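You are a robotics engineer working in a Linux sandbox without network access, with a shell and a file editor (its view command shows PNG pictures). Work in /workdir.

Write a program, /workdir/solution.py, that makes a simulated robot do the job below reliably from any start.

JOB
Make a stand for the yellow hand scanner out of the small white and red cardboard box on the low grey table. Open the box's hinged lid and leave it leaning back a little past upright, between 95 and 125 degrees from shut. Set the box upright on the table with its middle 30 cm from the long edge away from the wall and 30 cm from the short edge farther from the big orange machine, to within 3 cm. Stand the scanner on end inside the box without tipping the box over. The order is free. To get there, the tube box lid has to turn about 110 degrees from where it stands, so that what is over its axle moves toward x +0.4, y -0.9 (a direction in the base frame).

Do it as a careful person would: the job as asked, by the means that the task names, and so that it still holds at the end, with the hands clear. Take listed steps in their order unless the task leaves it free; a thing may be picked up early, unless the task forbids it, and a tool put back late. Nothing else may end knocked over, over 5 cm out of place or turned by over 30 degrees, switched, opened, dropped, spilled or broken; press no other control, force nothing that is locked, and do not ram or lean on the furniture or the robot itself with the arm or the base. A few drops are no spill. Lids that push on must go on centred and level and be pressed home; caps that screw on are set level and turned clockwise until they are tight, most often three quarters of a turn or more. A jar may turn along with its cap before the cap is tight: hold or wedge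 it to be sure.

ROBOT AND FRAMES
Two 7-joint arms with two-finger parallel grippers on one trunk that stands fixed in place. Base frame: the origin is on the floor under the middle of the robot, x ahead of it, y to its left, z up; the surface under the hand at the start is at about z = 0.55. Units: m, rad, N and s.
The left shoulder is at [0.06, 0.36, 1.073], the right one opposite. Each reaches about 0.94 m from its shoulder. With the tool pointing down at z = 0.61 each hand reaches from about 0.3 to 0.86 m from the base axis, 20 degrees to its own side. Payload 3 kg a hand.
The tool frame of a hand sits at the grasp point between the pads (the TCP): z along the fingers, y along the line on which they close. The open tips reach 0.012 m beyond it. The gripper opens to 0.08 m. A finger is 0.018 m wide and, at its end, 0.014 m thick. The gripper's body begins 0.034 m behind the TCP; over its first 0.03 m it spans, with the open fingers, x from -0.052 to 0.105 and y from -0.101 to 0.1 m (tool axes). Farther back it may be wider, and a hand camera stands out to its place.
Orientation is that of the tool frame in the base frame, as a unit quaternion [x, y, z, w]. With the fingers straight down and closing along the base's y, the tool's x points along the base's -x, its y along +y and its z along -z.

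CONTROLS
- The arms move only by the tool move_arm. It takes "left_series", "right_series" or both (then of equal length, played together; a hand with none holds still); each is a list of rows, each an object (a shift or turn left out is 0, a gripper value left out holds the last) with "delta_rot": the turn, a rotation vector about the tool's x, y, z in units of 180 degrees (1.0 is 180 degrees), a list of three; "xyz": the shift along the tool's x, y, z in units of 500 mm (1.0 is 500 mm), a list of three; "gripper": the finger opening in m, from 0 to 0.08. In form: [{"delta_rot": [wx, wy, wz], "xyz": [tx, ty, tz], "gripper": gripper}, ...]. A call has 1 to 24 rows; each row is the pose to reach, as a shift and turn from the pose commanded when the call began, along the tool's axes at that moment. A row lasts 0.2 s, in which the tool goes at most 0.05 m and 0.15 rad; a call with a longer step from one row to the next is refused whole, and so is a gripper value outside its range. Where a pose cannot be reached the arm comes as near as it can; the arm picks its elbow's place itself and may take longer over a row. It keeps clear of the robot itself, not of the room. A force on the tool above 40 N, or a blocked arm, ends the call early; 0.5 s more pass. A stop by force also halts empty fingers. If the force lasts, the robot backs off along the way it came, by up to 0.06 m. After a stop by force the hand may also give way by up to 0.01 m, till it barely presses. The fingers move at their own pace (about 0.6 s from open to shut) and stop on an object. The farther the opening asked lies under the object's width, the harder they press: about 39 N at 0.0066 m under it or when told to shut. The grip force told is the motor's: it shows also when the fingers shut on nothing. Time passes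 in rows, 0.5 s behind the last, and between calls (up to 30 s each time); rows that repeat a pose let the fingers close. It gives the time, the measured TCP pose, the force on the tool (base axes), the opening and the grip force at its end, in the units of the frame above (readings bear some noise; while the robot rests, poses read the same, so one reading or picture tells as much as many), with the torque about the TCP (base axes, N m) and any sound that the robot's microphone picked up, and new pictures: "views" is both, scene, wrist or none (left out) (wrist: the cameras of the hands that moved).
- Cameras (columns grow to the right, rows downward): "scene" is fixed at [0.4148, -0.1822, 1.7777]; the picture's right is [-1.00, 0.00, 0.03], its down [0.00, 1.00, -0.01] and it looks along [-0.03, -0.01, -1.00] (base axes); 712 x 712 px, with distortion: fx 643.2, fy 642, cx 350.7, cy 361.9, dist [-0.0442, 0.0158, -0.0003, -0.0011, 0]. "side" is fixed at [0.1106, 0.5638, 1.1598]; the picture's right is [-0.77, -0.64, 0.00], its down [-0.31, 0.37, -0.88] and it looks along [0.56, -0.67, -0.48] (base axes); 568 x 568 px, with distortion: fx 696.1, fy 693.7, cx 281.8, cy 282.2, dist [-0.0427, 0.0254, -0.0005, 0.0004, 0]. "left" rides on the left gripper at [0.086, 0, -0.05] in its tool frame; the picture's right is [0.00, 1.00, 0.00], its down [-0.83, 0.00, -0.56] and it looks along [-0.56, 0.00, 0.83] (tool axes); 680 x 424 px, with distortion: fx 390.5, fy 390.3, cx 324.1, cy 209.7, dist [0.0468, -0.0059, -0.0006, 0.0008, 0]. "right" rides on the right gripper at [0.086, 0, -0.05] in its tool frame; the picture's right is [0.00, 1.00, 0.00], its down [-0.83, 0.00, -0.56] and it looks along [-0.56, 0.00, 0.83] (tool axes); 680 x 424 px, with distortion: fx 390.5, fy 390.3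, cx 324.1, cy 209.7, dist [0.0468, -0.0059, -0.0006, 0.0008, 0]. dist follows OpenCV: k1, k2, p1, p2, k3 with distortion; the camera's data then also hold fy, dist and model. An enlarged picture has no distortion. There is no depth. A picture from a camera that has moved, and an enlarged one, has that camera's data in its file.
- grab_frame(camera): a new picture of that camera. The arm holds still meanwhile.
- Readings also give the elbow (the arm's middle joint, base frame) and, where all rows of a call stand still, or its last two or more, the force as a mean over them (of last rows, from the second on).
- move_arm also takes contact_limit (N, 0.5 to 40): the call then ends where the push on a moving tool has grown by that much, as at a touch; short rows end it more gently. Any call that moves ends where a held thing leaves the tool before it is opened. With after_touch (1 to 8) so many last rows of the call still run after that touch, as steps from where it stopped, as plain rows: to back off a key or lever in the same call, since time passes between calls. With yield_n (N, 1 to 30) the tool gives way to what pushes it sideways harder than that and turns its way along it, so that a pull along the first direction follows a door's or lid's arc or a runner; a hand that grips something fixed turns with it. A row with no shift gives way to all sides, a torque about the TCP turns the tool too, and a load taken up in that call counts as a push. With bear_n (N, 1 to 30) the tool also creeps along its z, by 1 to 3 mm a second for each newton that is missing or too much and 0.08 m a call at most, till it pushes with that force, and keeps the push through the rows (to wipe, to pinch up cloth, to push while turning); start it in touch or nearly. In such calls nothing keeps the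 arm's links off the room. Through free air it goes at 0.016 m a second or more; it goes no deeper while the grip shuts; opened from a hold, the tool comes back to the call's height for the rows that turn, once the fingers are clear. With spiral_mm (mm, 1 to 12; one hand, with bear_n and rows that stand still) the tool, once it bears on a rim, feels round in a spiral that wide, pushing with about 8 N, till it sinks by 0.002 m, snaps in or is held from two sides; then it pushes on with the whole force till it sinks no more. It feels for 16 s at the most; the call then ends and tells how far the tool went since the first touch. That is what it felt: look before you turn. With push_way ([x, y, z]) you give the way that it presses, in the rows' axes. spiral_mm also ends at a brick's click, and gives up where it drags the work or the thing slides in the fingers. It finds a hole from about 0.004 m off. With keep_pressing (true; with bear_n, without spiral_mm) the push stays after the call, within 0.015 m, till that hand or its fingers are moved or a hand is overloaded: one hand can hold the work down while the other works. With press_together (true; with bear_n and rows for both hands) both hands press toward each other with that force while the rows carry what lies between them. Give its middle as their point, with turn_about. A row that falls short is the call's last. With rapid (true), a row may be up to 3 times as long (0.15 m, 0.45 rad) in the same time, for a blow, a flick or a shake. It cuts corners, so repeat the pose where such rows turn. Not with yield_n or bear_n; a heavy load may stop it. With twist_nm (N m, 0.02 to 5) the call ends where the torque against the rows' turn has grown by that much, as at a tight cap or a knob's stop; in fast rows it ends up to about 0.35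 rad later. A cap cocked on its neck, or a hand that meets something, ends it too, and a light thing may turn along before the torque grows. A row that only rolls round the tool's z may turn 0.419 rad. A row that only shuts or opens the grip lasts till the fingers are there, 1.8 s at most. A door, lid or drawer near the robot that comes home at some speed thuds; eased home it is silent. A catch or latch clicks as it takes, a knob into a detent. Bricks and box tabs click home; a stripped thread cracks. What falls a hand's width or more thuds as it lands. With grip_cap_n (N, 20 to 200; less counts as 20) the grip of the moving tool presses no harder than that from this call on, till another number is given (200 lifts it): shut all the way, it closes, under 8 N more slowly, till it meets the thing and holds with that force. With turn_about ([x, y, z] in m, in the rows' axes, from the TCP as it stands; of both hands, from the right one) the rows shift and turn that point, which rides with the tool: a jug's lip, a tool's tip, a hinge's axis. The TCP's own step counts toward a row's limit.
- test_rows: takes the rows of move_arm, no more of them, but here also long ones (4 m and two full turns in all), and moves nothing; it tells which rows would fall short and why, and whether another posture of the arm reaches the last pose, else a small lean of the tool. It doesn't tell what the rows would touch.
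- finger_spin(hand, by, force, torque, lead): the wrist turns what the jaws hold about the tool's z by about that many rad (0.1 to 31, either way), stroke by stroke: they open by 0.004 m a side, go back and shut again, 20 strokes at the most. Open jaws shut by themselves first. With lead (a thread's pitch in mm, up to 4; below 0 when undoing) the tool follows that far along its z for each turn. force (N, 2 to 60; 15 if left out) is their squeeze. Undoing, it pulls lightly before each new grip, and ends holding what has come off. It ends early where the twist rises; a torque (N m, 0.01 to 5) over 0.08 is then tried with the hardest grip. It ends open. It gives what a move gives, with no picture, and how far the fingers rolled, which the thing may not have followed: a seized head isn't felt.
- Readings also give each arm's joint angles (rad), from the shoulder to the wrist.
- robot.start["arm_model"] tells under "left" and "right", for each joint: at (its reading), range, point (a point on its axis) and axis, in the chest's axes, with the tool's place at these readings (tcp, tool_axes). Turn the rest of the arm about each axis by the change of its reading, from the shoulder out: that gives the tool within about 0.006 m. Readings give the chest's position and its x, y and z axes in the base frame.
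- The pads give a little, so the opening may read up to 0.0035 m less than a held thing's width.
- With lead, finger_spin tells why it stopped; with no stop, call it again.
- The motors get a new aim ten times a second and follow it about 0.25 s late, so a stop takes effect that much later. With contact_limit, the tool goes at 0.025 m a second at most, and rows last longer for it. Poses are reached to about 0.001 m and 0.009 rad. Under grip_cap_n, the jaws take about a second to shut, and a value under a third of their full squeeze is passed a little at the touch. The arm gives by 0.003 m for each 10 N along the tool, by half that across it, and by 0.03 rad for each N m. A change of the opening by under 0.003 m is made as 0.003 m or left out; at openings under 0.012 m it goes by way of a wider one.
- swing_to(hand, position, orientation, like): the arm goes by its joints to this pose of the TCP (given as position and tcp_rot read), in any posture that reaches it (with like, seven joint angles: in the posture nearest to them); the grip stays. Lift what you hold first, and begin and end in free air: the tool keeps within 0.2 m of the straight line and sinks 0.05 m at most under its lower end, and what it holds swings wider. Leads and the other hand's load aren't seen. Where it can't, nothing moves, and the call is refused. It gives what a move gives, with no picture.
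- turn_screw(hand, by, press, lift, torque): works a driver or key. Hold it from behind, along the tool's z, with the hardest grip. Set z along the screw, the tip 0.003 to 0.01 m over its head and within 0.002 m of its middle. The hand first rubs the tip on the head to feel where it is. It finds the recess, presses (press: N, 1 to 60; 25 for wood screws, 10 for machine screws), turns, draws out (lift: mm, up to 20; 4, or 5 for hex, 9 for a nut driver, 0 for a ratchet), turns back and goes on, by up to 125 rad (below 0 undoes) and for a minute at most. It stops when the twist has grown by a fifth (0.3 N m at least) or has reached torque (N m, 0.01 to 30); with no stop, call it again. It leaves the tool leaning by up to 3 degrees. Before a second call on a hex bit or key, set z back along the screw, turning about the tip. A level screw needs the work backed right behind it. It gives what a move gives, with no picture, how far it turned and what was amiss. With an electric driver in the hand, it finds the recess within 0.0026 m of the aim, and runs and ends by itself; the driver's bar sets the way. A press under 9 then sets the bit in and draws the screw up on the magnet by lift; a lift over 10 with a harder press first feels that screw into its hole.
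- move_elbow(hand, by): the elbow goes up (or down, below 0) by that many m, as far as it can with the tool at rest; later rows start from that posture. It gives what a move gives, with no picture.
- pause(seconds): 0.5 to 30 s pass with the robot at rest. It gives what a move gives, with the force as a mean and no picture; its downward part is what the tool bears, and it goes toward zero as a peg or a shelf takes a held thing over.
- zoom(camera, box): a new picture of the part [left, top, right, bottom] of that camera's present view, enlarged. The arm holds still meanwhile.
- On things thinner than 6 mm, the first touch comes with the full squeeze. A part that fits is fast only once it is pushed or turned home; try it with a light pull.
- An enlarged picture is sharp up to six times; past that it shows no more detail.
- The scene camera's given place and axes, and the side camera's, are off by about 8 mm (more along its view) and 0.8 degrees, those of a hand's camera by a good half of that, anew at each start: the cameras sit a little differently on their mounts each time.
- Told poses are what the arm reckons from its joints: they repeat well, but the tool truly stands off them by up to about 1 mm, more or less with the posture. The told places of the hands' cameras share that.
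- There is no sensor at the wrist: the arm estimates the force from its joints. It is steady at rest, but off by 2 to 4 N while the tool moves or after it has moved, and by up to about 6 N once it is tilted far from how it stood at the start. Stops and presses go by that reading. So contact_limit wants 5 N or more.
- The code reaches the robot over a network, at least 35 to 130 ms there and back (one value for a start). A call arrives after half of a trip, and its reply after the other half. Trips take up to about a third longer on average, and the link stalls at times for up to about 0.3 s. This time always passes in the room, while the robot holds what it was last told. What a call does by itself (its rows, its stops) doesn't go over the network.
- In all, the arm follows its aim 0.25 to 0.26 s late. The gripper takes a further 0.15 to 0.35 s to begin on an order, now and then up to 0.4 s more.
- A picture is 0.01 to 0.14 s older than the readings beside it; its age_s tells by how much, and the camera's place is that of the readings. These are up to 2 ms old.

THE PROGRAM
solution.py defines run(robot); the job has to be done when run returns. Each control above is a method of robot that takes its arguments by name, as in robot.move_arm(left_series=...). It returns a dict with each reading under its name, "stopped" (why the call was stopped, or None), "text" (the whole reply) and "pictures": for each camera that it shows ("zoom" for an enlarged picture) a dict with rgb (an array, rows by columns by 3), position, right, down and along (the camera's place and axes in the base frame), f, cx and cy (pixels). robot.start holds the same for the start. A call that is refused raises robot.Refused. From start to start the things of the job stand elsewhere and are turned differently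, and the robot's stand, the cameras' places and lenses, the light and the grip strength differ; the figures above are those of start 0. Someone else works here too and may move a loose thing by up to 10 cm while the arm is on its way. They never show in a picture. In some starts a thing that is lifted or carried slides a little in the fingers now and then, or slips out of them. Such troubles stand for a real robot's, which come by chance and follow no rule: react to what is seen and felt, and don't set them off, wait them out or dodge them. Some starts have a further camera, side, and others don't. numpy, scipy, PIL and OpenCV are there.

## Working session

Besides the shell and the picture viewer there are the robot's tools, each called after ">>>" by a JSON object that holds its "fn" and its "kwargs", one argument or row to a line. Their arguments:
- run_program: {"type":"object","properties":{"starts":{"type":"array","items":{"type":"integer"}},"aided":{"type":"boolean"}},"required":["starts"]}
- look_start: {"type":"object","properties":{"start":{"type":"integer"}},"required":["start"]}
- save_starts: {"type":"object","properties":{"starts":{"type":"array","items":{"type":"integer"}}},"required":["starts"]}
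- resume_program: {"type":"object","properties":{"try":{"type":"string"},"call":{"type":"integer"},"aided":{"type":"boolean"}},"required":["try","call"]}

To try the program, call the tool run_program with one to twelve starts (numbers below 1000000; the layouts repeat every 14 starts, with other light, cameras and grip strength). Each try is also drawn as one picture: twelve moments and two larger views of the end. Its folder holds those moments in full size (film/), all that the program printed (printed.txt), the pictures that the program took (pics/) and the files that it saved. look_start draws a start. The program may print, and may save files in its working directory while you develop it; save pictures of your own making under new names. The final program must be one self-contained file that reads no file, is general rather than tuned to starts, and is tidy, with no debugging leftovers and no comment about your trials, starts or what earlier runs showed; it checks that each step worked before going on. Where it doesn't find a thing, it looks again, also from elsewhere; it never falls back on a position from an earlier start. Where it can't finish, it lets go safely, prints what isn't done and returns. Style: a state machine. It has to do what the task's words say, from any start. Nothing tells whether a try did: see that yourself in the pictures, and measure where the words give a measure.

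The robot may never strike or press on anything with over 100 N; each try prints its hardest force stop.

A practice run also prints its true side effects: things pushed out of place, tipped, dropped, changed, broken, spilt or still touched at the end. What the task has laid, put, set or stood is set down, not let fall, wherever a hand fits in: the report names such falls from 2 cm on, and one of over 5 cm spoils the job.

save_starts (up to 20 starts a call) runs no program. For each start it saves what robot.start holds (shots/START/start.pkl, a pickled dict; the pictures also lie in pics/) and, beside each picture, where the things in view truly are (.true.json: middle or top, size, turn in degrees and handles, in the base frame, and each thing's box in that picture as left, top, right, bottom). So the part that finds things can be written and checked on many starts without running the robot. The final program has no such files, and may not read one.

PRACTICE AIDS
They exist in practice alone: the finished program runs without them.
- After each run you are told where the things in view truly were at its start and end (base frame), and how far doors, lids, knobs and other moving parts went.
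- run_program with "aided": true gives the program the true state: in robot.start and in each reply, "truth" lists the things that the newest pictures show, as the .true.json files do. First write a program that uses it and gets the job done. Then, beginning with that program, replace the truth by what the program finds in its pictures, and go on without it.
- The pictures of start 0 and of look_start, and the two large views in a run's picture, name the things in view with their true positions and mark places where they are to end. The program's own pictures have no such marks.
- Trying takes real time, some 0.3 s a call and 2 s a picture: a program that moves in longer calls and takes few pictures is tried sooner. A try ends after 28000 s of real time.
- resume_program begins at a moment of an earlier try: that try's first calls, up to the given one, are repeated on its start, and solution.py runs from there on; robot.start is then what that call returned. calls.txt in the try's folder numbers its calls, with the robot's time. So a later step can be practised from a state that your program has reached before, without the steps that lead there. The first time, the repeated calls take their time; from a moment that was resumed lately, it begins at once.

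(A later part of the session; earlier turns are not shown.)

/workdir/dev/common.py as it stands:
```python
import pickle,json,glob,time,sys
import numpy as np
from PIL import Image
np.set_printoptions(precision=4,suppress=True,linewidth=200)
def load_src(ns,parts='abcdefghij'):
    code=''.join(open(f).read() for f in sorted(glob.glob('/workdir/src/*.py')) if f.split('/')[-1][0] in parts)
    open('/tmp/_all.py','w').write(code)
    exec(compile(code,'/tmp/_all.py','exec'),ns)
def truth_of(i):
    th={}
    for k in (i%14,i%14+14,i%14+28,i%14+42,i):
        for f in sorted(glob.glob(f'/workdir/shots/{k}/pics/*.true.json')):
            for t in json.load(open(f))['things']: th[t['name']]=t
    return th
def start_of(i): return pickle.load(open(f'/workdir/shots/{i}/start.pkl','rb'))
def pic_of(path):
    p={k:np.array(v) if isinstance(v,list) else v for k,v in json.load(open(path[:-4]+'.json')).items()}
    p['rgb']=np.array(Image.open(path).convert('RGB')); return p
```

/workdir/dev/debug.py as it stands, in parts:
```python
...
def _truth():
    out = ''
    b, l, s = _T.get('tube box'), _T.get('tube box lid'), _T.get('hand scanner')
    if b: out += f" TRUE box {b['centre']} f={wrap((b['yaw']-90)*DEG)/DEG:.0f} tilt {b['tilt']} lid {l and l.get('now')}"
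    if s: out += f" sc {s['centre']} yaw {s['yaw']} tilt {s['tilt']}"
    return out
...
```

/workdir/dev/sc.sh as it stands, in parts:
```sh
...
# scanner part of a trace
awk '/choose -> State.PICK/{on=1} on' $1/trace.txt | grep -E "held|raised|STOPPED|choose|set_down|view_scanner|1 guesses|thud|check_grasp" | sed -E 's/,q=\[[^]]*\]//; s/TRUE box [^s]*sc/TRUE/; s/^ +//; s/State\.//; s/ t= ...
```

>>> {"fn": "run_program", "kwargs": {
  "starts": [26,27,28,29,30,31,32,33],
  "aided": true
}}

```text
start 26: the program ran to its end; ended at 402 s after 240 calls; force stops 0; side effects: none; picture: runs/014_start26/film.png
truly, at the start (base frame, m): tube box lid middle [0.609, -0.109, 0.646], turned to -0.0 degrees (shut 0.0, open 150.0); tube box middle [0.608, -0.108, 0.597], turned 31.0 degrees; low table top [0.65, -0.18, 0.55], turned -180.0 degrees; hand scanner middle [0.477, 0.182, 0.568], turned 117.0 degrees; banded blank bundle middle [0.839, -0.437, 0.966], turned -87.0 degrees; banded blank bundle middle [0.839, -0.463, 0.902], turned -94.0 degrees; banded blank bundle middle [0.831, -0.439, 1.03], turned -88.0 degrees; banded blank bundle middle [0.838, -0.457, 0.838], turned -92.0 degrees; banded blank bundle middle [0.83, -0.467, 0.774], turned -90.0 degrees; scanner button middle [0.475, 0.186, 0.582], slid to -0.0 (shut 0.0, open 0.003); banded blank bundle middle [0.835, -0.433, 1.094], turned -87.0 degrees; banded blank bundle middle [0.47, -0.405, 0.587], turned -102.0 degrees; banded blank bundle middle [0.84, -0.458, 0.71], turned -90.0 degrees; banded blank bundle middle [0.829, -0.46, 0.646], turned -93.0 degrees; banded blank bundle middle [0.834, -0.473, 0.582], turned -88.0 degrees
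truly, at the end (base frame, m): tube box lid middle [0.624, -0.114, 0.698], turned to 104.9 degrees (shut 0.0, open 150.0); tube box middle [0.653, -0.051, 0.597], turned 155.0 degrees; low table top [0.65, -0.18, 0.55], turned -180.0 degrees; hand scanner middle [0.649, -0.057, 0.632], turned 65.0 degrees; tubebox top [0.653, -0.051, 0.553], turned 155.0 degrees; tube filler air valve middle [0.33, -0.865, 0.934], turned to 90.0 degrees (shut 0.0, open 90.0); banded blank bundle middle [0.45, -0.825, 0.745], turned -176.0 degrees; banded blank bundle middle [0.47, -0.405, 0.587], turned -102.0 degrees; banded blank bundle middle [0.831, -0.439, 1.03], turned -88.0 degrees; banded blank bundle middle [0.839, -0.437, 0.966], turned -87.0 degrees; banded blank bundle middle [0.835, -0.433, 1.094], turned -87.0 degrees
truly, parts that move: tube box lid turns from 0 (shut) to 150 (open) degrees: -0 at the start, -0 to 104.9 on the way, 104.9 at the end; scanner button slides from 0 (shut) to 3 (open) mm: -0 at the start, -0 to -0 on the way, -0 at the end; tube filler air valve turns from 0 (shut) to 90 (open) degrees: 90 at the start, 90 to 90 on the way, 90 at the end
FAULT drop swing 3 [0.6278 0.0658 0.7127]
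Setback in STAND_SCANNER: the arm was stopped on its way
Done: the scanner stands in the open box, and the box is at its place.

start 27: the program ran to its end; ended at 213 s after 130 calls; force stops 0; side effects: none; picture: runs/014_start27/film.png
truly, at the start (base frame, m): tube box lid middle [0.626, -0.066, 0.646], turned to -0.0 degrees (shut 0.0, open 150.0); tube box middle [0.626, -0.065, 0.597], turned 18.0 degrees; low table top [0.55, -0.28, 0.55], turned -180.0 degrees; hand scanner middle [0.409, 0.002, 0.568], turned -26.0 degrees; banded blank bundle middle [0.739, -0.537, 0.966], turned -87.0 degrees; banded blank bundle middle [0.731, -0.539, 1.03], turned -88.0 degrees; banded blank bundle middle [0.739, -0.563, 0.902], turned -94.0 degrees; banded blank bundle middle [0.738, -0.557, 0.838], turned -92.0 degrees; scanner button middle [0.413, 0.0, 0.582], slid to -0.0 (shut 0.0, open 0.003); banded blank bundle middle [0.73, -0.567, 0.774], turned -90.0 degrees
truly, at the end (base frame, m): tube box lid middle [0.584, -0.086, 0.697], turned to 110.1 degrees (shut 0.0, open 150.0); tube box middle [0.551, -0.152, 0.597], turned -27.0 degrees; low table top [0.55, -0.28, 0.55], turned -180.0 degrees; hand scanner middle [0.549, -0.163, 0.632], turned -3.0 degrees; banded blank bundle middle [0.731, -0.539, 1.03], turned -88.0 degrees; banded blank bundle middle [0.739, -0.537, 0.966], turned -87.0 degrees; banded blank bundle middle [0.739, -0.563, 0.902], turned -94.0 degrees; banded blank bundle middle [0.738, -0.557, 0.838], turned -92.0 degrees; banded blank bundle middle [0.73, -0.567, 0.774], turned -90.0 degrees; banded blank bundle middle [0.37, -0.505, 0.587], turned -102.0 degrees
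truly, parts that move: tube box lid turns from 0 (shut) to 150 (open) degrees: -0 at the start, -0 to 110.1 on the way, 110.1 at the end; scanner button slides from 0 (shut) to 3 (open) mm: -0 at the start, -0 to -0 on the way, -0 at the end
FAULT drop swing 4 [ 0.4114 -0.0769  0.7969]
Setback in STAND_SCANNER: the arm was stopped on its way
Done: the scanner stands in the open box, and the box is at its place.

start 28: the program ran to its end; ended at 1018 s after 647 calls; force stops 0; side effects: none; picture: runs/014_start28/film.png
truly, at the start (base frame, m): tube box lid middle [0.446, -0.139, 0.646], turned to -0.0 degrees (shut 0.0, open 150.0); tube box middle [0.447, -0.14, 0.597], turned -156.0 degrees; low table top [0.6, -0.28, 0.55], turned -180.0 degrees; hand scanner middle [0.526, 0.036, 0.568], turned -79.0 degrees; banded blank bundle middle [0.789, -0.537, 0.966], turned -87.0 degrees; banded blank bundle middle [0.789, -0.563, 0.902], turned -94.0 degrees; banded blank bundle middle [0.788, -0.557, 0.838], turned -92.0 degrees; banded blank bundle middle [0.781, -0.539, 1.03], turned -88.0 degrees; banded blank bundle middle [0.78, -0.567, 0.774], turned -90.0 degrees; banded blank bundle middle [0.42, -0.505, 0.587], turned -102.0 degrees; scanner button middle [0.527, 0.031, 0.582], slid to -0.0 (shut 0.0, open 0.003); banded blank bundle middle [0.785, -0.533, 1.094], turned -87.0 degrees; banded blank bundle middle [0.79, -0.558, 0.71], turned -90.0 degrees; banded blank bundle middle [0.779, -0.56, 0.646], turned -93.0 degrees; banded blank bundle middle [0.784, -0.573, 0.582], turned -88.0 degrees
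truly, at the end (base frame, m): tube box lid middle [0.462, -0.357, 0.696], turned to 111.4 degrees (shut 0.0, open 150.0); tube box middle [0.478, -0.283, 0.597], turned 168.0 degrees; low table top [0.6, -0.28, 0.55], turned -180.0 degrees; hand scanner middle [0.736, 0.071, 0.577], turned -111.0 degrees; tubebox top [0.478, -0.283, 0.553], turned 168.0 degrees; banded blank bundle middle [0.781, -0.539, 1.03], turned -88.0 degrees; banded blank bundle middle [0.789, -0.537, 0.966], turned -87.0 degrees; banded blank bundle middle [0.785, -0.533, 1.094], turned -87.0 degrees; banded blank bundle middle [0.789, -0.563, 0.902], turned -94.0 degrees; banded blank bundle middle [0.42, -0.505, 0.587], turned -102.0 degrees; banded blank bundle middle [0.788, -0.557, 0.838], turned -92.0 degrees; banded blank bundle middle [0.78, -0.567, 0.774], turned -90.0 degrees
truly, parts that move: tube box lid turns from 0 (shut) to 150 (open) degrees: -0 at the start, -0 to 111.4 on the way, 111.4 at the end; scanner button slides from 0 (shut) to 3 (open) mm: -0 at the start, -0 to -0 on the way, -0 at the end
FAULT drop swing 3 [ 0.6253 -0.0181  0.7354]
Setback in STAND_SCANNER: the arm was stopped on its way
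Setback in PICK_SCANNER: the scanner did not come up
Setback in STAND_SCANNER: the arm was stopped on its way
Setback in CHOOSE: neither arm can set the box at its place
Setback in CHOOSE: neither arm can set the box at its place
Setback in CHOOSE: neither arm can set the box at its place
Setback in CHOOSE: neither arm can set the box at its place
Setback in CHOOSE: neither arm can set the box at its place
Setback in CHOOSE: neither arm can set the box at its place
Setback in CHOOSE: neither arm can set the box at its place
Setback in CHOOSE: neither arm can set the box at its place
Setback in CHOOSE: neither arm can set the box at its place
Setback in CHOOSE: neither arm can set the box at its place
Setback in PICK_SCANNER: the fingers met the scanner too soon
Setback in PICK_SCANNER: the fingers met the scanner too soon
Setback in CHOOSE: neither arm can set the box at its place
Not done: set the box at its place.
Not done: stand the scanner in the box.

start 29: the program ran to its end; ended at 169 s after 102 calls; force stops 0; side effects: none; picture: runs/014_start29/film.png
truly, at the start (base frame, m): tube box lid middle [0.492, 0.086, 0.646], turned to -0.0 degrees (shut 0.0, open 150.0); tube box middle [0.492, 0.087, 0.597], turned -10.0 degrees; low table top [0.6, -0.18, 0.55], turned -180.0 degrees; hand scanner middle [0.669, 0.171, 0.568], turned 75.0 degrees; banded blank bundle middle [0.789, -0.437, 0.966], turned -87.0 degrees; banded blank bundle middle [0.781, -0.439, 1.03], turned -88.0 degrees; banded blank bundle middle [0.789, -0.463, 0.902], turned -94.0 degrees; banded blank bundle middle [0.788, -0.457, 0.838], turned -92.0 degrees; banded blank bundle middle [0.42, -0.405, 0.587], turned -102.0 degrees; banded blank bundle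 middle [0.785, -0.433, 1.094], turned -87.0 degrees; banded blank bundle middle [0.78, -0.467, 0.774], turned -90.0 degrees
truly, at the end (base frame, m): tube box lid middle [0.568, -0.114, 0.697], turned to 109.5 degrees (shut 0.0, open 150.0); tube box middle [0.601, -0.048, 0.597], turned 153.0 degrees; low table top [0.6, -0.18, 0.55], turned -180.0 degrees; hand scanner middle [0.605, -0.038, 0.632], turned -116.0 degrees; tubebox top [0.601, -0.048, 0.553], turned 153.0 degrees; banded blank bundle middle [0.781, -0.439, 1.03], turned -88.0 degrees; banded blank bundle middle [0.789, -0.437, 0.966], turned -87.0 degrees; banded blank bundle middle [0.785, -0.433, 1.094], turned -87.0 degrees; banded blank bundle middle [0.789, -0.463, 0.902], turned -94.0 degrees; banded blank bundle middle [0.4, -0.825, 0.745], turned -176.0 degrees; banded blank bundle middle [0.788, -0.457, 0.838], turned -92.0 degrees; banded blank bundle middle [0.42, -0.405, 0.587], turned -102.0 degrees; banded blank bundle middle [0.78, -0.467, 0.774], turned -90.0 degrees
truly, parts that move: tube box lid turns from 0 (shut) to 150 (open) degrees: -0 at the start, -0 to 109.5 on the way, 109.5 at the end; scanner button slides from 0 (shut) to 3 (open) mm: -0 at the start, -0 to -0 on the way, -0 at the end
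FAULT drop over 2 [ 0.6051 -0.0355  0.8024]
Setback in STAND_SCANNER: the scanner is not in the hand
Done: the scanner stands in the open box, and the box is at its place.

start 30: the program ran to its end; ended at 1756 s after 1093 calls; force stops 0; side effects: none; picture: runs/014_start30/film.png
truly, at the start (base frame, m): tube box lid middle [0.505, -0.034, 0.646], turned to -0.0 degrees (shut 0.0, open 150.0); tube box middle [0.504, -0.033, 0.597], turned 55.0 degrees; low table top [0.65, -0.18, 0.55], turned 180.0 degrees; hand scanner middle [0.61, 0.177, 0.568], turned -9.0 degrees; banded blank bundle middle [0.839, -0.438, 0.966], turned -87.0 degrees; banded blank bundle middle [0.831, -0.44, 1.03], turned -88.0 degrees; banded blank bundle middle [0.834, -0.433, 1.094], turned -87.0 degrees; banded blank bundle middle [0.838, -0.463, 0.902], turned -94.0 degrees; scanner button middle [0.615, 0.176, 0.582], slid to -0.0 (shut 0.0, open 0.003); banded blank bundle middle [0.838, -0.458, 0.838], turned -92.0 degrees; banded blank bundle middle [0.83, -0.467, 0.774], turned -90.0 degrees; banded blank bundle middle [0.84, -0.458, 0.71], turned -90.0 degrees; banded blank bundle middle [0.47, -0.405, 0.587], turned -102.0 degrees
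truly, at the end (base frame, m): tube box lid middle [0.583, 0.082, 0.692], turned to 121.8 degrees (shut 0.0, open 150.0); tube box middle [0.552, 0.004, 0.597], turned -21.0 degrees; low table top [0.65, -0.18, 0.55], turned 180.0 degrees; hand scanner middle [0.671, -0.25, 0.567], turned 88.0 degrees; tubebox top [0.552, 0.004, 0.553], turned -21.0 degrees; tube filler air valve middle [0.33, -0.866, 0.934], turned to 90.0 degrees (shut 0.0, open 90.0); banded blank bundle middle [0.45, -0.825, 0.745], turned -176.0 degrees; banded blank bundle middle [0.47, -0.405, 0.587], turned -102.0 degrees; banded blank bundle middle [0.831, -0.44, 1.03], turned -88.0 degrees; banded blank bundle middle [0.839, -0.438, 0.966], turned -87.0 degrees; banded blank bundle middle [0.834, -0.433, 1.094], turned -87.0 degrees; banded blank bundle middle [0.838, -0.463, 0.902], turned -94.0 degrees
truly, parts that move: tube box lid turns from 0 (shut) to 150 (open) degrees: -0 at the start, -0 to 121.8 on the way, 121.8 at the end; scanner button slides from 0 (shut) to 3 (open) mm: -0 at the start, -0 to 0.1 on the way, 0.1 at the end; tube filler air valve turns from 0 (shut) to 90 (open) degrees: 90 at the start, 90 to 90 on the way, 90 at the end
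FAULT drop swing 3 [ 0.6479 -0.1208  0.8027]
Setback in STAND_SCANNER: the arm was stopped on its way
Not done: set the box at its place.
Not done: stand the scanner in the box.

start 31: the program ran to its end; ended at 2068 s after 1315 calls; force stops 0; side effects: none; picture: runs/014_start31/film.png
truly, at the start (base frame, m): tube box lid middle [0.592, 0.062, 0.646], turned to -0.0 degrees (shut 0.0, open 150.0); tube box middle [0.593, 0.062, 0.597], turned -119.0 degrees; low table top [0.6, -0.23, 0.55], turned 180.0 degrees; hand scanner middle [0.348, -0.114, 0.568], turned 112.0 degrees; banded blank bundle middle [0.789, -0.488, 0.966], turned -87.0 degrees; banded blank bundle middle [0.781, -0.49, 1.03], turned -88.0 degrees; banded blank bundle middle [0.788, -0.513, 0.902], turned -94.0 degrees; banded blank bundle middle [0.788, -0.508, 0.838], turned -92.0 degrees; banded blank bundle middle [0.784, -0.483, 1.094], turned -87.0 degrees; banded blank bundle middle [0.78, -0.517, 0.774], turned -90.0 degrees; banded blank bundle middle [0.79, -0.508, 0.71], turned -90.0 degrees; banded blank bundle middle [0.779, -0.511, 0.646], turned -93.0 degrees
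truly, at the end (base frame, m): tube box lid middle [0.479, 0.07, 0.693], turned to 119.0 degrees (shut 0.0, open 150.0); tube box middle [0.496, -0.01, 0.597], turned 12.0 degrees; low table top [0.6, -0.23, 0.55], turned 180.0 degrees; hand scanner middle [0.747, -0.167, 0.577], turned 174.0 degrees; tubebox top [0.496, -0.01, 0.553], turned 12.0 degrees; banded blank bundle middle [0.781, -0.49, 1.03], turned -88.0 degrees; banded blank bundle middle [0.789, -0.488, 0.966], turned -87.0 degrees; banded blank bundle middle [0.784, -0.483, 1.094], turned -87.0 degrees; banded blank bundle middle [0.788, -0.513, 0.902], turned -94.0 degrees; banded blank bundle middle [0.42, -0.455, 0.587], turned -102.0 degrees; banded blank bundle middle [0.788, -0.508, 0.838], turned -92.0 degrees; tube filler air valve middle [0.28, -0.915, 0.934], turned to 90.0 degrees (shut 0.0, open 90.0); banded blank bundle middle [0.78, -0.517, 0.774], turned -90.0 degrees
truly, parts that move: tube box lid turns from 0 (shut) to 150 (open) degrees: -0 at the start, -0 to 119 on the way, 119 at the end; tube filler air valve turns from 0 (shut) to 90 (open) degrees: 90 at the start, 90 to 90 on the way, 90 at the end; scanner button slides from 0 (shut) to 3 (open) mm: -0 at the start, -0 to -0 on the way, -0 at the end
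FAULT drop front 2 [ 0.5975 -0.171   0.8023]
Setback in STAND_SCANNER: the scanner is not in the hand
Not done: set the box at its place.
Not done: stand the scanner in the box.

start 32: the program ran to its end; ended at 223 s after 131 calls; force stops 0; side effects: none; picture: runs/014_start32/film.png
truly, at the start (base frame, m): tube box lid middle [0.641, -0.252, 0.646], turned to -0.0 degrees (shut 0.0, open 150.0); tube box middle [0.642, -0.253, 0.597], turned -130.0 degrees; low table top [0.55, -0.28, 0.55], turned -180.0 degrees; hand scanner middle [0.378, 0.068, 0.568], turned 47.0 degrees; banded blank bundle middle [0.739, -0.537, 0.966], turned -87.0 degrees; banded blank bundle middle [0.731, -0.539, 1.03], turned -88.0 degrees; banded blank bundle middle [0.739, -0.563, 0.902], turned -94.0 degrees; banded blank bundle middle [0.37, -0.505, 0.587], turned -102.0 degrees; banded blank bundle middle [0.738, -0.557, 0.838], turned -92.0 degrees; banded blank bundle middle [0.735, -0.533, 1.094], turned -87.0 degrees; scanner button middle [0.381, 0.072, 0.582], slid to -0.0 (shut 0.0, open 0.003); banded blank bundle middle [0.73, -0.567, 0.774], turned -90.0 degrees; banded blank bundle middle [0.74, -0.558, 0.71], turned -90.0 degrees
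truly, at the end (base frame, m): tube box lid middle [0.585, -0.083, 0.697], turned to 110.1 degrees (shut 0.0, open 150.0); tube box middle [0.552, -0.149, 0.597], turned -27.0 degrees; low table top [0.55, -0.28, 0.55], turned -180.0 degrees; hand scanner middle [0.544, -0.167, 0.632], turned -117.0 degrees; tubebox top [0.552, -0.149, 0.553], turned -27.0 degrees; banded blank bundle middle [0.731, -0.539, 1.03], turned -88.0 degrees; banded blank bundle middle [0.739, -0.537, 0.966], turned -87.0 degrees; banded blank bundle middle [0.735, -0.533, 1.094], turned -87.0 degrees; banded blank bundle middle [0.739, -0.563, 0.902], turned -94.0 degrees; banded blank bundle middle [0.738, -0.557, 0.838], turned -92.0 degrees; banded blank bundle middle [0.73, -0.567, 0.774], turned -90.0 degrees; banded blank bundle middle [0.37, -0.505, 0.587], turned -102.0 degrees
truly, parts that move: tube box lid turns from 0 (shut) to 150 (open) degrees: -0 at the start, -0 to 110.1 on the way, 110.1 at the end; scanner button slides from 0 (shut) to 3 (open) mm: -0 at the start, -0 to -0 on the way, -0 at the end
FAULT drop swing 2 [ 0.3537 -0.0208  0.7601]
Setback in STAND_SCANNER: the arm was stopped on its way
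Done: the scanner stands in the open box, and the box is at its place.

start 33: the program ran to its end; ended at 250 s after 149 calls; force stops 0; side effects: none; picture: runs/014_start33/film.png
truly, at the start (base frame, m): tube box lid middle [0.578, -0.216, 0.646], turned to -0.0 degrees (shut 0.0, open 150.0); tube box middle [0.579, -0.216, 0.597], turned -75.0 degrees; low table top [0.65, -0.23, 0.55], turned -180.0 degrees; hand scanner middle [0.475, 0.123, 0.568], turned 73.0 degrees; banded blank bundle middle [0.839, -0.487, 0.966], turned -87.0 degrees; banded blank bundle middle [0.47, -0.455, 0.587], turned -102.0 degrees; banded blank bundle middle [0.839, -0.513, 0.902], turned -94.0 degrees; banded blank bundle middle [0.831, -0.489, 1.03], turned -88.0 degrees; scanner button middle [0.477, 0.128, 0.582], slid to -0.0 (shut 0.0, open 0.003); banded blank bundle middle [0.838, -0.507, 0.838], turned -92.0 degrees; banded blank bundle middle [0.83, -0.517, 0.774], turned -90.0 degrees; banded blank bundle middle [0.835, -0.483, 1.094], turned -87.0 degrees; banded blank bundle middle [0.84, -0.508, 0.71], turned -90.0 degrees; banded blank bundle middle [0.829, -0.51, 0.646], turned -93.0 degrees
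truly, at the end (base frame, m): tube box lid middle [0.659, -0.034, 0.698], turned to 104.3 degrees (shut 0.0, open 150.0); tube box middle [0.651, -0.102, 0.597], turned -7.0 degrees; low table top [0.65, -0.23, 0.55], turned -180.0 degrees; hand scanner middle [0.648, -0.127, 0.632], turned 83.0 degrees; tubebox top [0.651, -0.102, 0.553], turned -7.0 degrees; banded blank bundle middle [0.47, -0.455, 0.587], turned -102.0 degrees; tube filler air valve middle [0.33, -0.915, 0.934], turned to 90.0 degrees (shut 0.0, open 90.0); banded blank bundle middle [0.831, -0.489, 1.03], turned -88.0 degrees; banded blank bundle middle [0.839, -0.487, 0.966], turned -87.0 degrees; banded blank bundle middle [0.835, -0.483, 1.094], turned -87.0 degrees; banded blank bundle middle [0.839, -0.513, 0.902], turned -94.0 degrees
truly, parts that move: tube box lid turns from 0 (shut) to 150 (open) degrees: -0 at the start, -0 to 104.3 on the way, 104.3 at the end; scanner button slides from 0 (shut) to 3 (open) mm: -0 at the start, -0 to -0 on the way, -0 at the end; tube filler air valve turns from 0 (shut) to 90 (open) degrees: 90 at the start, 90 to 90 on the way, 90 at the end
Setback in OPEN_LID: the box has been moved
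FAULT drop swing 1 [0.4833 0.0408 0.7051]
Setback in STAND_SCANNER: the arm was stopped on its way
Done: the scanner stands in the open box, and the box is at its place.
```

```bash
cd /workdir; for s in 28 30 31; do echo == $s; awk '/FAULT/{on=1} on' runs/014_start$s/trace.txt | grep -E "raised|STOPPED|choose ->|view_scanner|held" | sed -E 's/,q=\[[^]]*\]//; s/^ +//; s/State\.//; s/ t=[0-9.]+//; s/-> None //; s/TRUE box/TB/; s/: the force on the tool changed.*//' | cut -c1-250 | head -$([ $s = 28 ] && echo 30 || echo 9); done
```

```text
== 28
[97] stand_scanner raised the arm was stopped on its way
[108] view_scanner Pose([ 0.557  -0.023   0.6345],x=[-0.001  0.006 -1.   ],z=[-0.39  0.92  0.01]) TB [0.603, -0.151, 0.597] f=76 tilt 0 lid 110.8 sc [0.557, -0.022, 0.63] yaw 113.0 tilt 90 (9.5s)
[114] choose -> PICK_SCANNER Plan(0.41,left,['Pose([-0.055 -0.002 -0.003],x=[ 0.707 -0.707  0.   ],z=[ 0.71  0.71 -0.  ])']) (1.4s)
call 123 move_arm STOPPED stopped in row 5 (left hand): the held thing left the tool; the commanded pose is now the measured one
[123] pick_scanner raised the scanner did not come up
[134] view_scanner Pose([ 0.5578 -0.0205  0.633 ],x=[-0.003  0.003 -1.   ],z=[-0.39  0.92  0.  ]) TB [0.603, -0.151, 0.597] f=76 tilt 0 lid 110.8 sc [0.558, -0.02, 0.63] yaw 114.0 tilt 90 (10.7s)
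[140] choose -> PICK_SCANNER Plan(0.41,left,['Pose([-0.055 -0.002 -0.003],x=[ 0.707 -0.707  0.   ],z=[ 0.71  0.71 -0.  ])']) (1.3s)
find_grasp held 0.99 dp [ 2.7  3.2 -0. ] tilt 45.0>44.5 true dp [ 2.4 -0.4 -0.1] true tilt 90
call 152 swing_to STOPPED stopped (left hand): the held thing left the tool; the commanded pose is now the measured one
[152] stand_scanner raised the arm was stopped on its way
[163] view_scanner Pose([0.7374 0.0724 0.5699],x=[-0.349 -0.929  0.125],z=[-0.94  0.35 -0.  ]) TB [0.603, -0.151, 0.597] f=76 tilt 0 lid 110.8 sc [0.736, 0.071, 0.577] yaw -111.0 tilt 90 (9.6s)
[171] choose -> INSPECT Plan(0.64,right,['[ 0.4599 -0.204   0.55  ]', '0.000', '((0.05275, 0), -1.5707963267948966)', '0.010']) (4.4s)
[185] view_scanner Pose([0.7342 0.0706 0.574 ],x=[-0.35  -0.931  0.102],z=[-0.93  0.35  0.03]) TB [0.603, -0.151, 0.597] f=76 tilt 0 lid 110.8 sc [0.736, 0.071, 0.577] yaw -111.0 tilt 90 (17.3s)
[189] choose -> MOVE_BOX Plan(0.31,right,['[ 0.4606 -0.2014  0.55  ]', '0.000', '((0.05275, 0), -1.5707963267948966)', '0.010']) (1.1s)
[216] view_scanner Pose([0.7344 0.0706 0.5745],x=[-0.351 -0.932  0.09 ],z=[-0.93  0.35  0.02]) TB [0.463, -0.203, 0.597] f=77 tilt 0 lid 110.9 sc [0.736, 0.071, 0.577] yaw -111.0 tilt 90 (20.1s)
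[222] choose -> MOVE_BOX Plan(0.32,right,['[ 0.4751 -0.2817  0.55  ]', '0.000', '((0.05275, 0), -1.5707963267948966)', '0.010']) (1.3s)
call 232 move_arm STOPPED stopped in row 2 (right hand)
[248] view_scanner Pose([0.7343 0.0704 0.5743],x=[-0.351 -0.931  0.095],z=[-0.93  0.36  0.04]) TB [0.475, -0.282, 0.597] f=78 tilt 0 lid 110.8 sc [0.736, 0.071, 0.577] yaw -111.0 tilt 90 (20.7s)
[254] choose raised neither arm can set the box at its place
[271] view_scanner Pose([0.7342 0.0705 0.5751],x=[-0.349 -0.931  0.107],z=[-0.93  0.35  0.04]) TB [0.475, -0.282, 0.597] f=78 tilt 0 lid 110.8 sc [0.736, 0.071, 0.577] yaw -111.0 tilt 90 (21.5s)
[276] choose raised neither arm can set the box at its place
[293] view_scanner Pose([0.7341 0.0705 0.5749],x=[-0.352 -0.93   0.106],z=[-0.93  0.36  0.03]) TB [0.475, -0.282, 0.597] f=78 tilt 0 lid 110.8 sc [0.736, 0.071, 0.577] yaw -111.0 tilt 90 (21.5s)
[298] choose raised neither arm can set the box at its place
[315] view_scanner Pose([0.7342 0.0703 0.5733],x=[-0.353 -0.932  0.088],z=[-0.93  0.36  0.03]) TB [0.475, -0.282, 0.597] f=78 tilt 0 lid 110.8 sc [0.736, 0.071, 0.577] yaw -111.0 tilt 90 (24.3s)
[320] choose raised neither arm can set the box at its place
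[337] view_scanner Pose([0.7345 0.0706 0.5739],x=[-0.352 -0.93   0.102],z=[-0.93  0.36  0.03]) TB [0.475, -0.282, 0.597] f=78 tilt 0 lid 110.8 sc [0.736, 0.071, 0.577] yaw -111.0 tilt 90 (20.9s)
[342] choose raised neither arm can set the box at its place
[359] view_scanner Pose([0.7343 0.0703 0.5745],x=[-0.352 -0.931  0.1  ],z=[-0.93  0.36  0.03]) TB [0.475, -0.282, 0.597] f=78 tilt 0 lid 110.8 sc [0.736, 0.071, 0.577] yaw -111.0 tilt 90 (21.4s)
[364] choose raised neither arm can set the box at its place
[381] view_scanner Pose([0.7342 0.0704 0.5741],x=[-0.349 -0.932  0.102],z=[-0.93  0.36  0.05]) TB [0.475, -0.282, 0.597] f=78 tilt 0 lid 110.8 sc [0.736, 0.071, 0.577] yaw -111.0 tilt 90 (21.9s)
== 30
[84] stand_scanner raised the arm was stopped on its way
[95] view_scanner Pose([ 0.6701 -0.2481  0.5709],x=[0.024 0.998 0.057],z=[ 0.    0.06 -1.  ]) TB [0.651, -0.049, 0.597] f=-92 tilt 0 lid 109.9 sc [0.671, -0.25, 0.567] yaw 88.0 tilt 178 (10.6s)
[99] choose -> MOVE_BOX Plan(0.30,right,['[0.5095 0.0042 0.55  ]', '0.000', '((0.05275, 0), 1.5707963267948966)', '0.010']) (1.4s)
[118] view_scanner Pose([ 0.6699 -0.2477  0.5683],x=[0.031 0.997 0.068],z=[-0.04  0.07 -1.  ]) TB [0.511, 0.004, 0.597] f=-93 tilt 0 lid 110.3 sc [0.671, -0.25, 0.567] yaw 88.0 tilt 178 (9.3s)
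[122] choose -> MOVE_BOX Plan(0.34,right,['[0.572  0.0572 0.55  ]', '0.000', '((0.05275, 0), 1.5707963267948966)', '0.010']) (2.0s)
[140] view_scanner Pose([ 0.6698 -0.2472  0.5694],x=[0.035 0.991 0.131],z=[-0.04  0.13 -0.99]) TB [0.573, 0.057, 0.597] f=-93 tilt 0 lid 110.6 sc [0.671, -0.25, 0.567] yaw 88.0 tilt 178 (8.4s)
[144] choose -> MOVE_BOX Plan(0.36,right,['[0.4975 0.0858 0.55  ]', '0.000', '((0.05275, 0), 1.5707963267948966)', '0.010']) (1.3s)
[162] view_scanner Pose([ 0.6697 -0.2471  0.5688],x=[0.037 0.989 0.142],z=[-0.04  0.14 -0.99]) TB [0.499, 0.085, 0.597] f=-94 tilt 0 lid 110.9 sc [0.671, -0.25, 0.567] yaw 88.0 tilt 178 (7.3s)
[166] choose -> MOVE_BOX Plan(0.36,right,['[0.5596 0.0353 0.55  ]', '0.000', '((0.05275, 0), 1.5707963267948966)', '0.010']) (1.2s)
== 31
[79] check_grasp raised the scanner is not in the hand
[79] stand_scanner raised the scanner is not in the hand
[90] view_scanner Pose([ 0.7469 -0.1673  0.5781],x=[-0.988  0.087  0.125],z=[-0.09 -1.   -0.02]) TB [0.607, -0.088, 0.597] f=-90 tilt 0 lid 110.6 sc [0.747, -0.167, 0.577] yaw 174.0 tilt 90 (10.4s)
[94] choose -> MOVE_BOX Plan(0.58,right,['[ 0.4659 -0.036   0.55  ]', '0.000', '((0.05275, 0), 1.5707963267948966)', '0.010']) (1.7s)
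[115] view_scanner Pose([ 0.7465 -0.1676  0.5784],x=[-0.99   0.095  0.1  ],z=[-0.1  -1.   -0.02]) TB [0.466, -0.036, 0.597] f=-91 tilt 0 lid 111.0 sc [0.747, -0.167, 0.577] yaw 174.0 tilt 90 (11.3s)
[121] choose -> MOVE_BOX Plan(0.28,right,['[0.4263 0.0333 0.55  ]', '0.000', '((0.012, -0.05475), 0)', '0.010']) (1.0s)
[141] view_scanner Pose([ 0.7467 -0.1675  0.578 ],x=[-0.991  0.095  0.095],z=[-0.1  -1.   -0.02]) TB [0.427, 0.034, 0.597] f=-90 tilt 0 lid 111.1 sc [0.747, -0.167, 0.577] yaw 174.0 tilt 90 (11.8s)
[145] choose -> MOVE_BOX Plan(0.29,right,['[ 0.4883 -0.0178  0.55  ]', '0.000', '((0.012, -0.05475), 0)', '0.010']) (1.1s)
[165] view_scanner Pose([ 0.7467 -0.1677  0.5775],x=[-0.991  0.094  0.093],z=[-0.1  -1.   -0.02]) TB [0.488, -0.017, 0.597] f=-89 tilt 0 lid 111.2 sc [0.747, -0.167, 0.577] yaw 174.0 tilt 90 (11.9s)
```

```bash
cd /workdir && cat dev/t_plan2.py | head -40
```

```text
import sys, time, numpy as np
sys.path.insert(0,'dev')
from common import *
load_src(globals())
class R:
    def __init__(s,i): s.start=start_of(i)
def mk(i):
    j=Job(R(i)); T=truth_of(i)
    for a in j.arms:
        q=a.joints[None]
        for p in fill(a.pose,[a.home],0.02,0.05):
            for _ in range(3): q,_m=a.chain.step(q,p)
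        a.joints=a.home_joints=q[0]; a.pose=a.aim=a.home
    t=T['low table']['top'] if 'top' in T['low table'] else T['low table']['centre']
    j.table=Pose(np.array([t[0]-0.3,t[1]+0.43,0.55]),np.eye(3))
    b,s=T['tube box'],T['hand scanner']
    j.box=Box(*b['centre'][:2],(b['yaw']-90)*DEG,0.0); j.scanner=Pose(np.array(s['centre']),turn(UP*s['yaw']*DEG))
    return j
def show(p): return f"{p.cost:.2f} {p.arm and p.arm.hand} {[np.round(np.array(o,float),2).tolist() if not isinstance(o,(Pose,tuple)) else '' for o in p.option]}"
if __name__=='__main__':
    for i in range(14):
        j=mk(i); t=time.time(); p=j.plan_lid(j.box); print(i,show(p),'%.1fs'%(time.time()-t))
        if i in (4,6,8):
            if i==4: j.box=Box(.697,-.317,139*DEG,0)
            if i==6: j.box=Box(.664,-.193,-105*DEG,0)
            t=time.time(); print('   lid',show(j.plan_lid(j.box)),'drag',show(j.plan_drag()),'%.1fs'%(time.time()-t))
```

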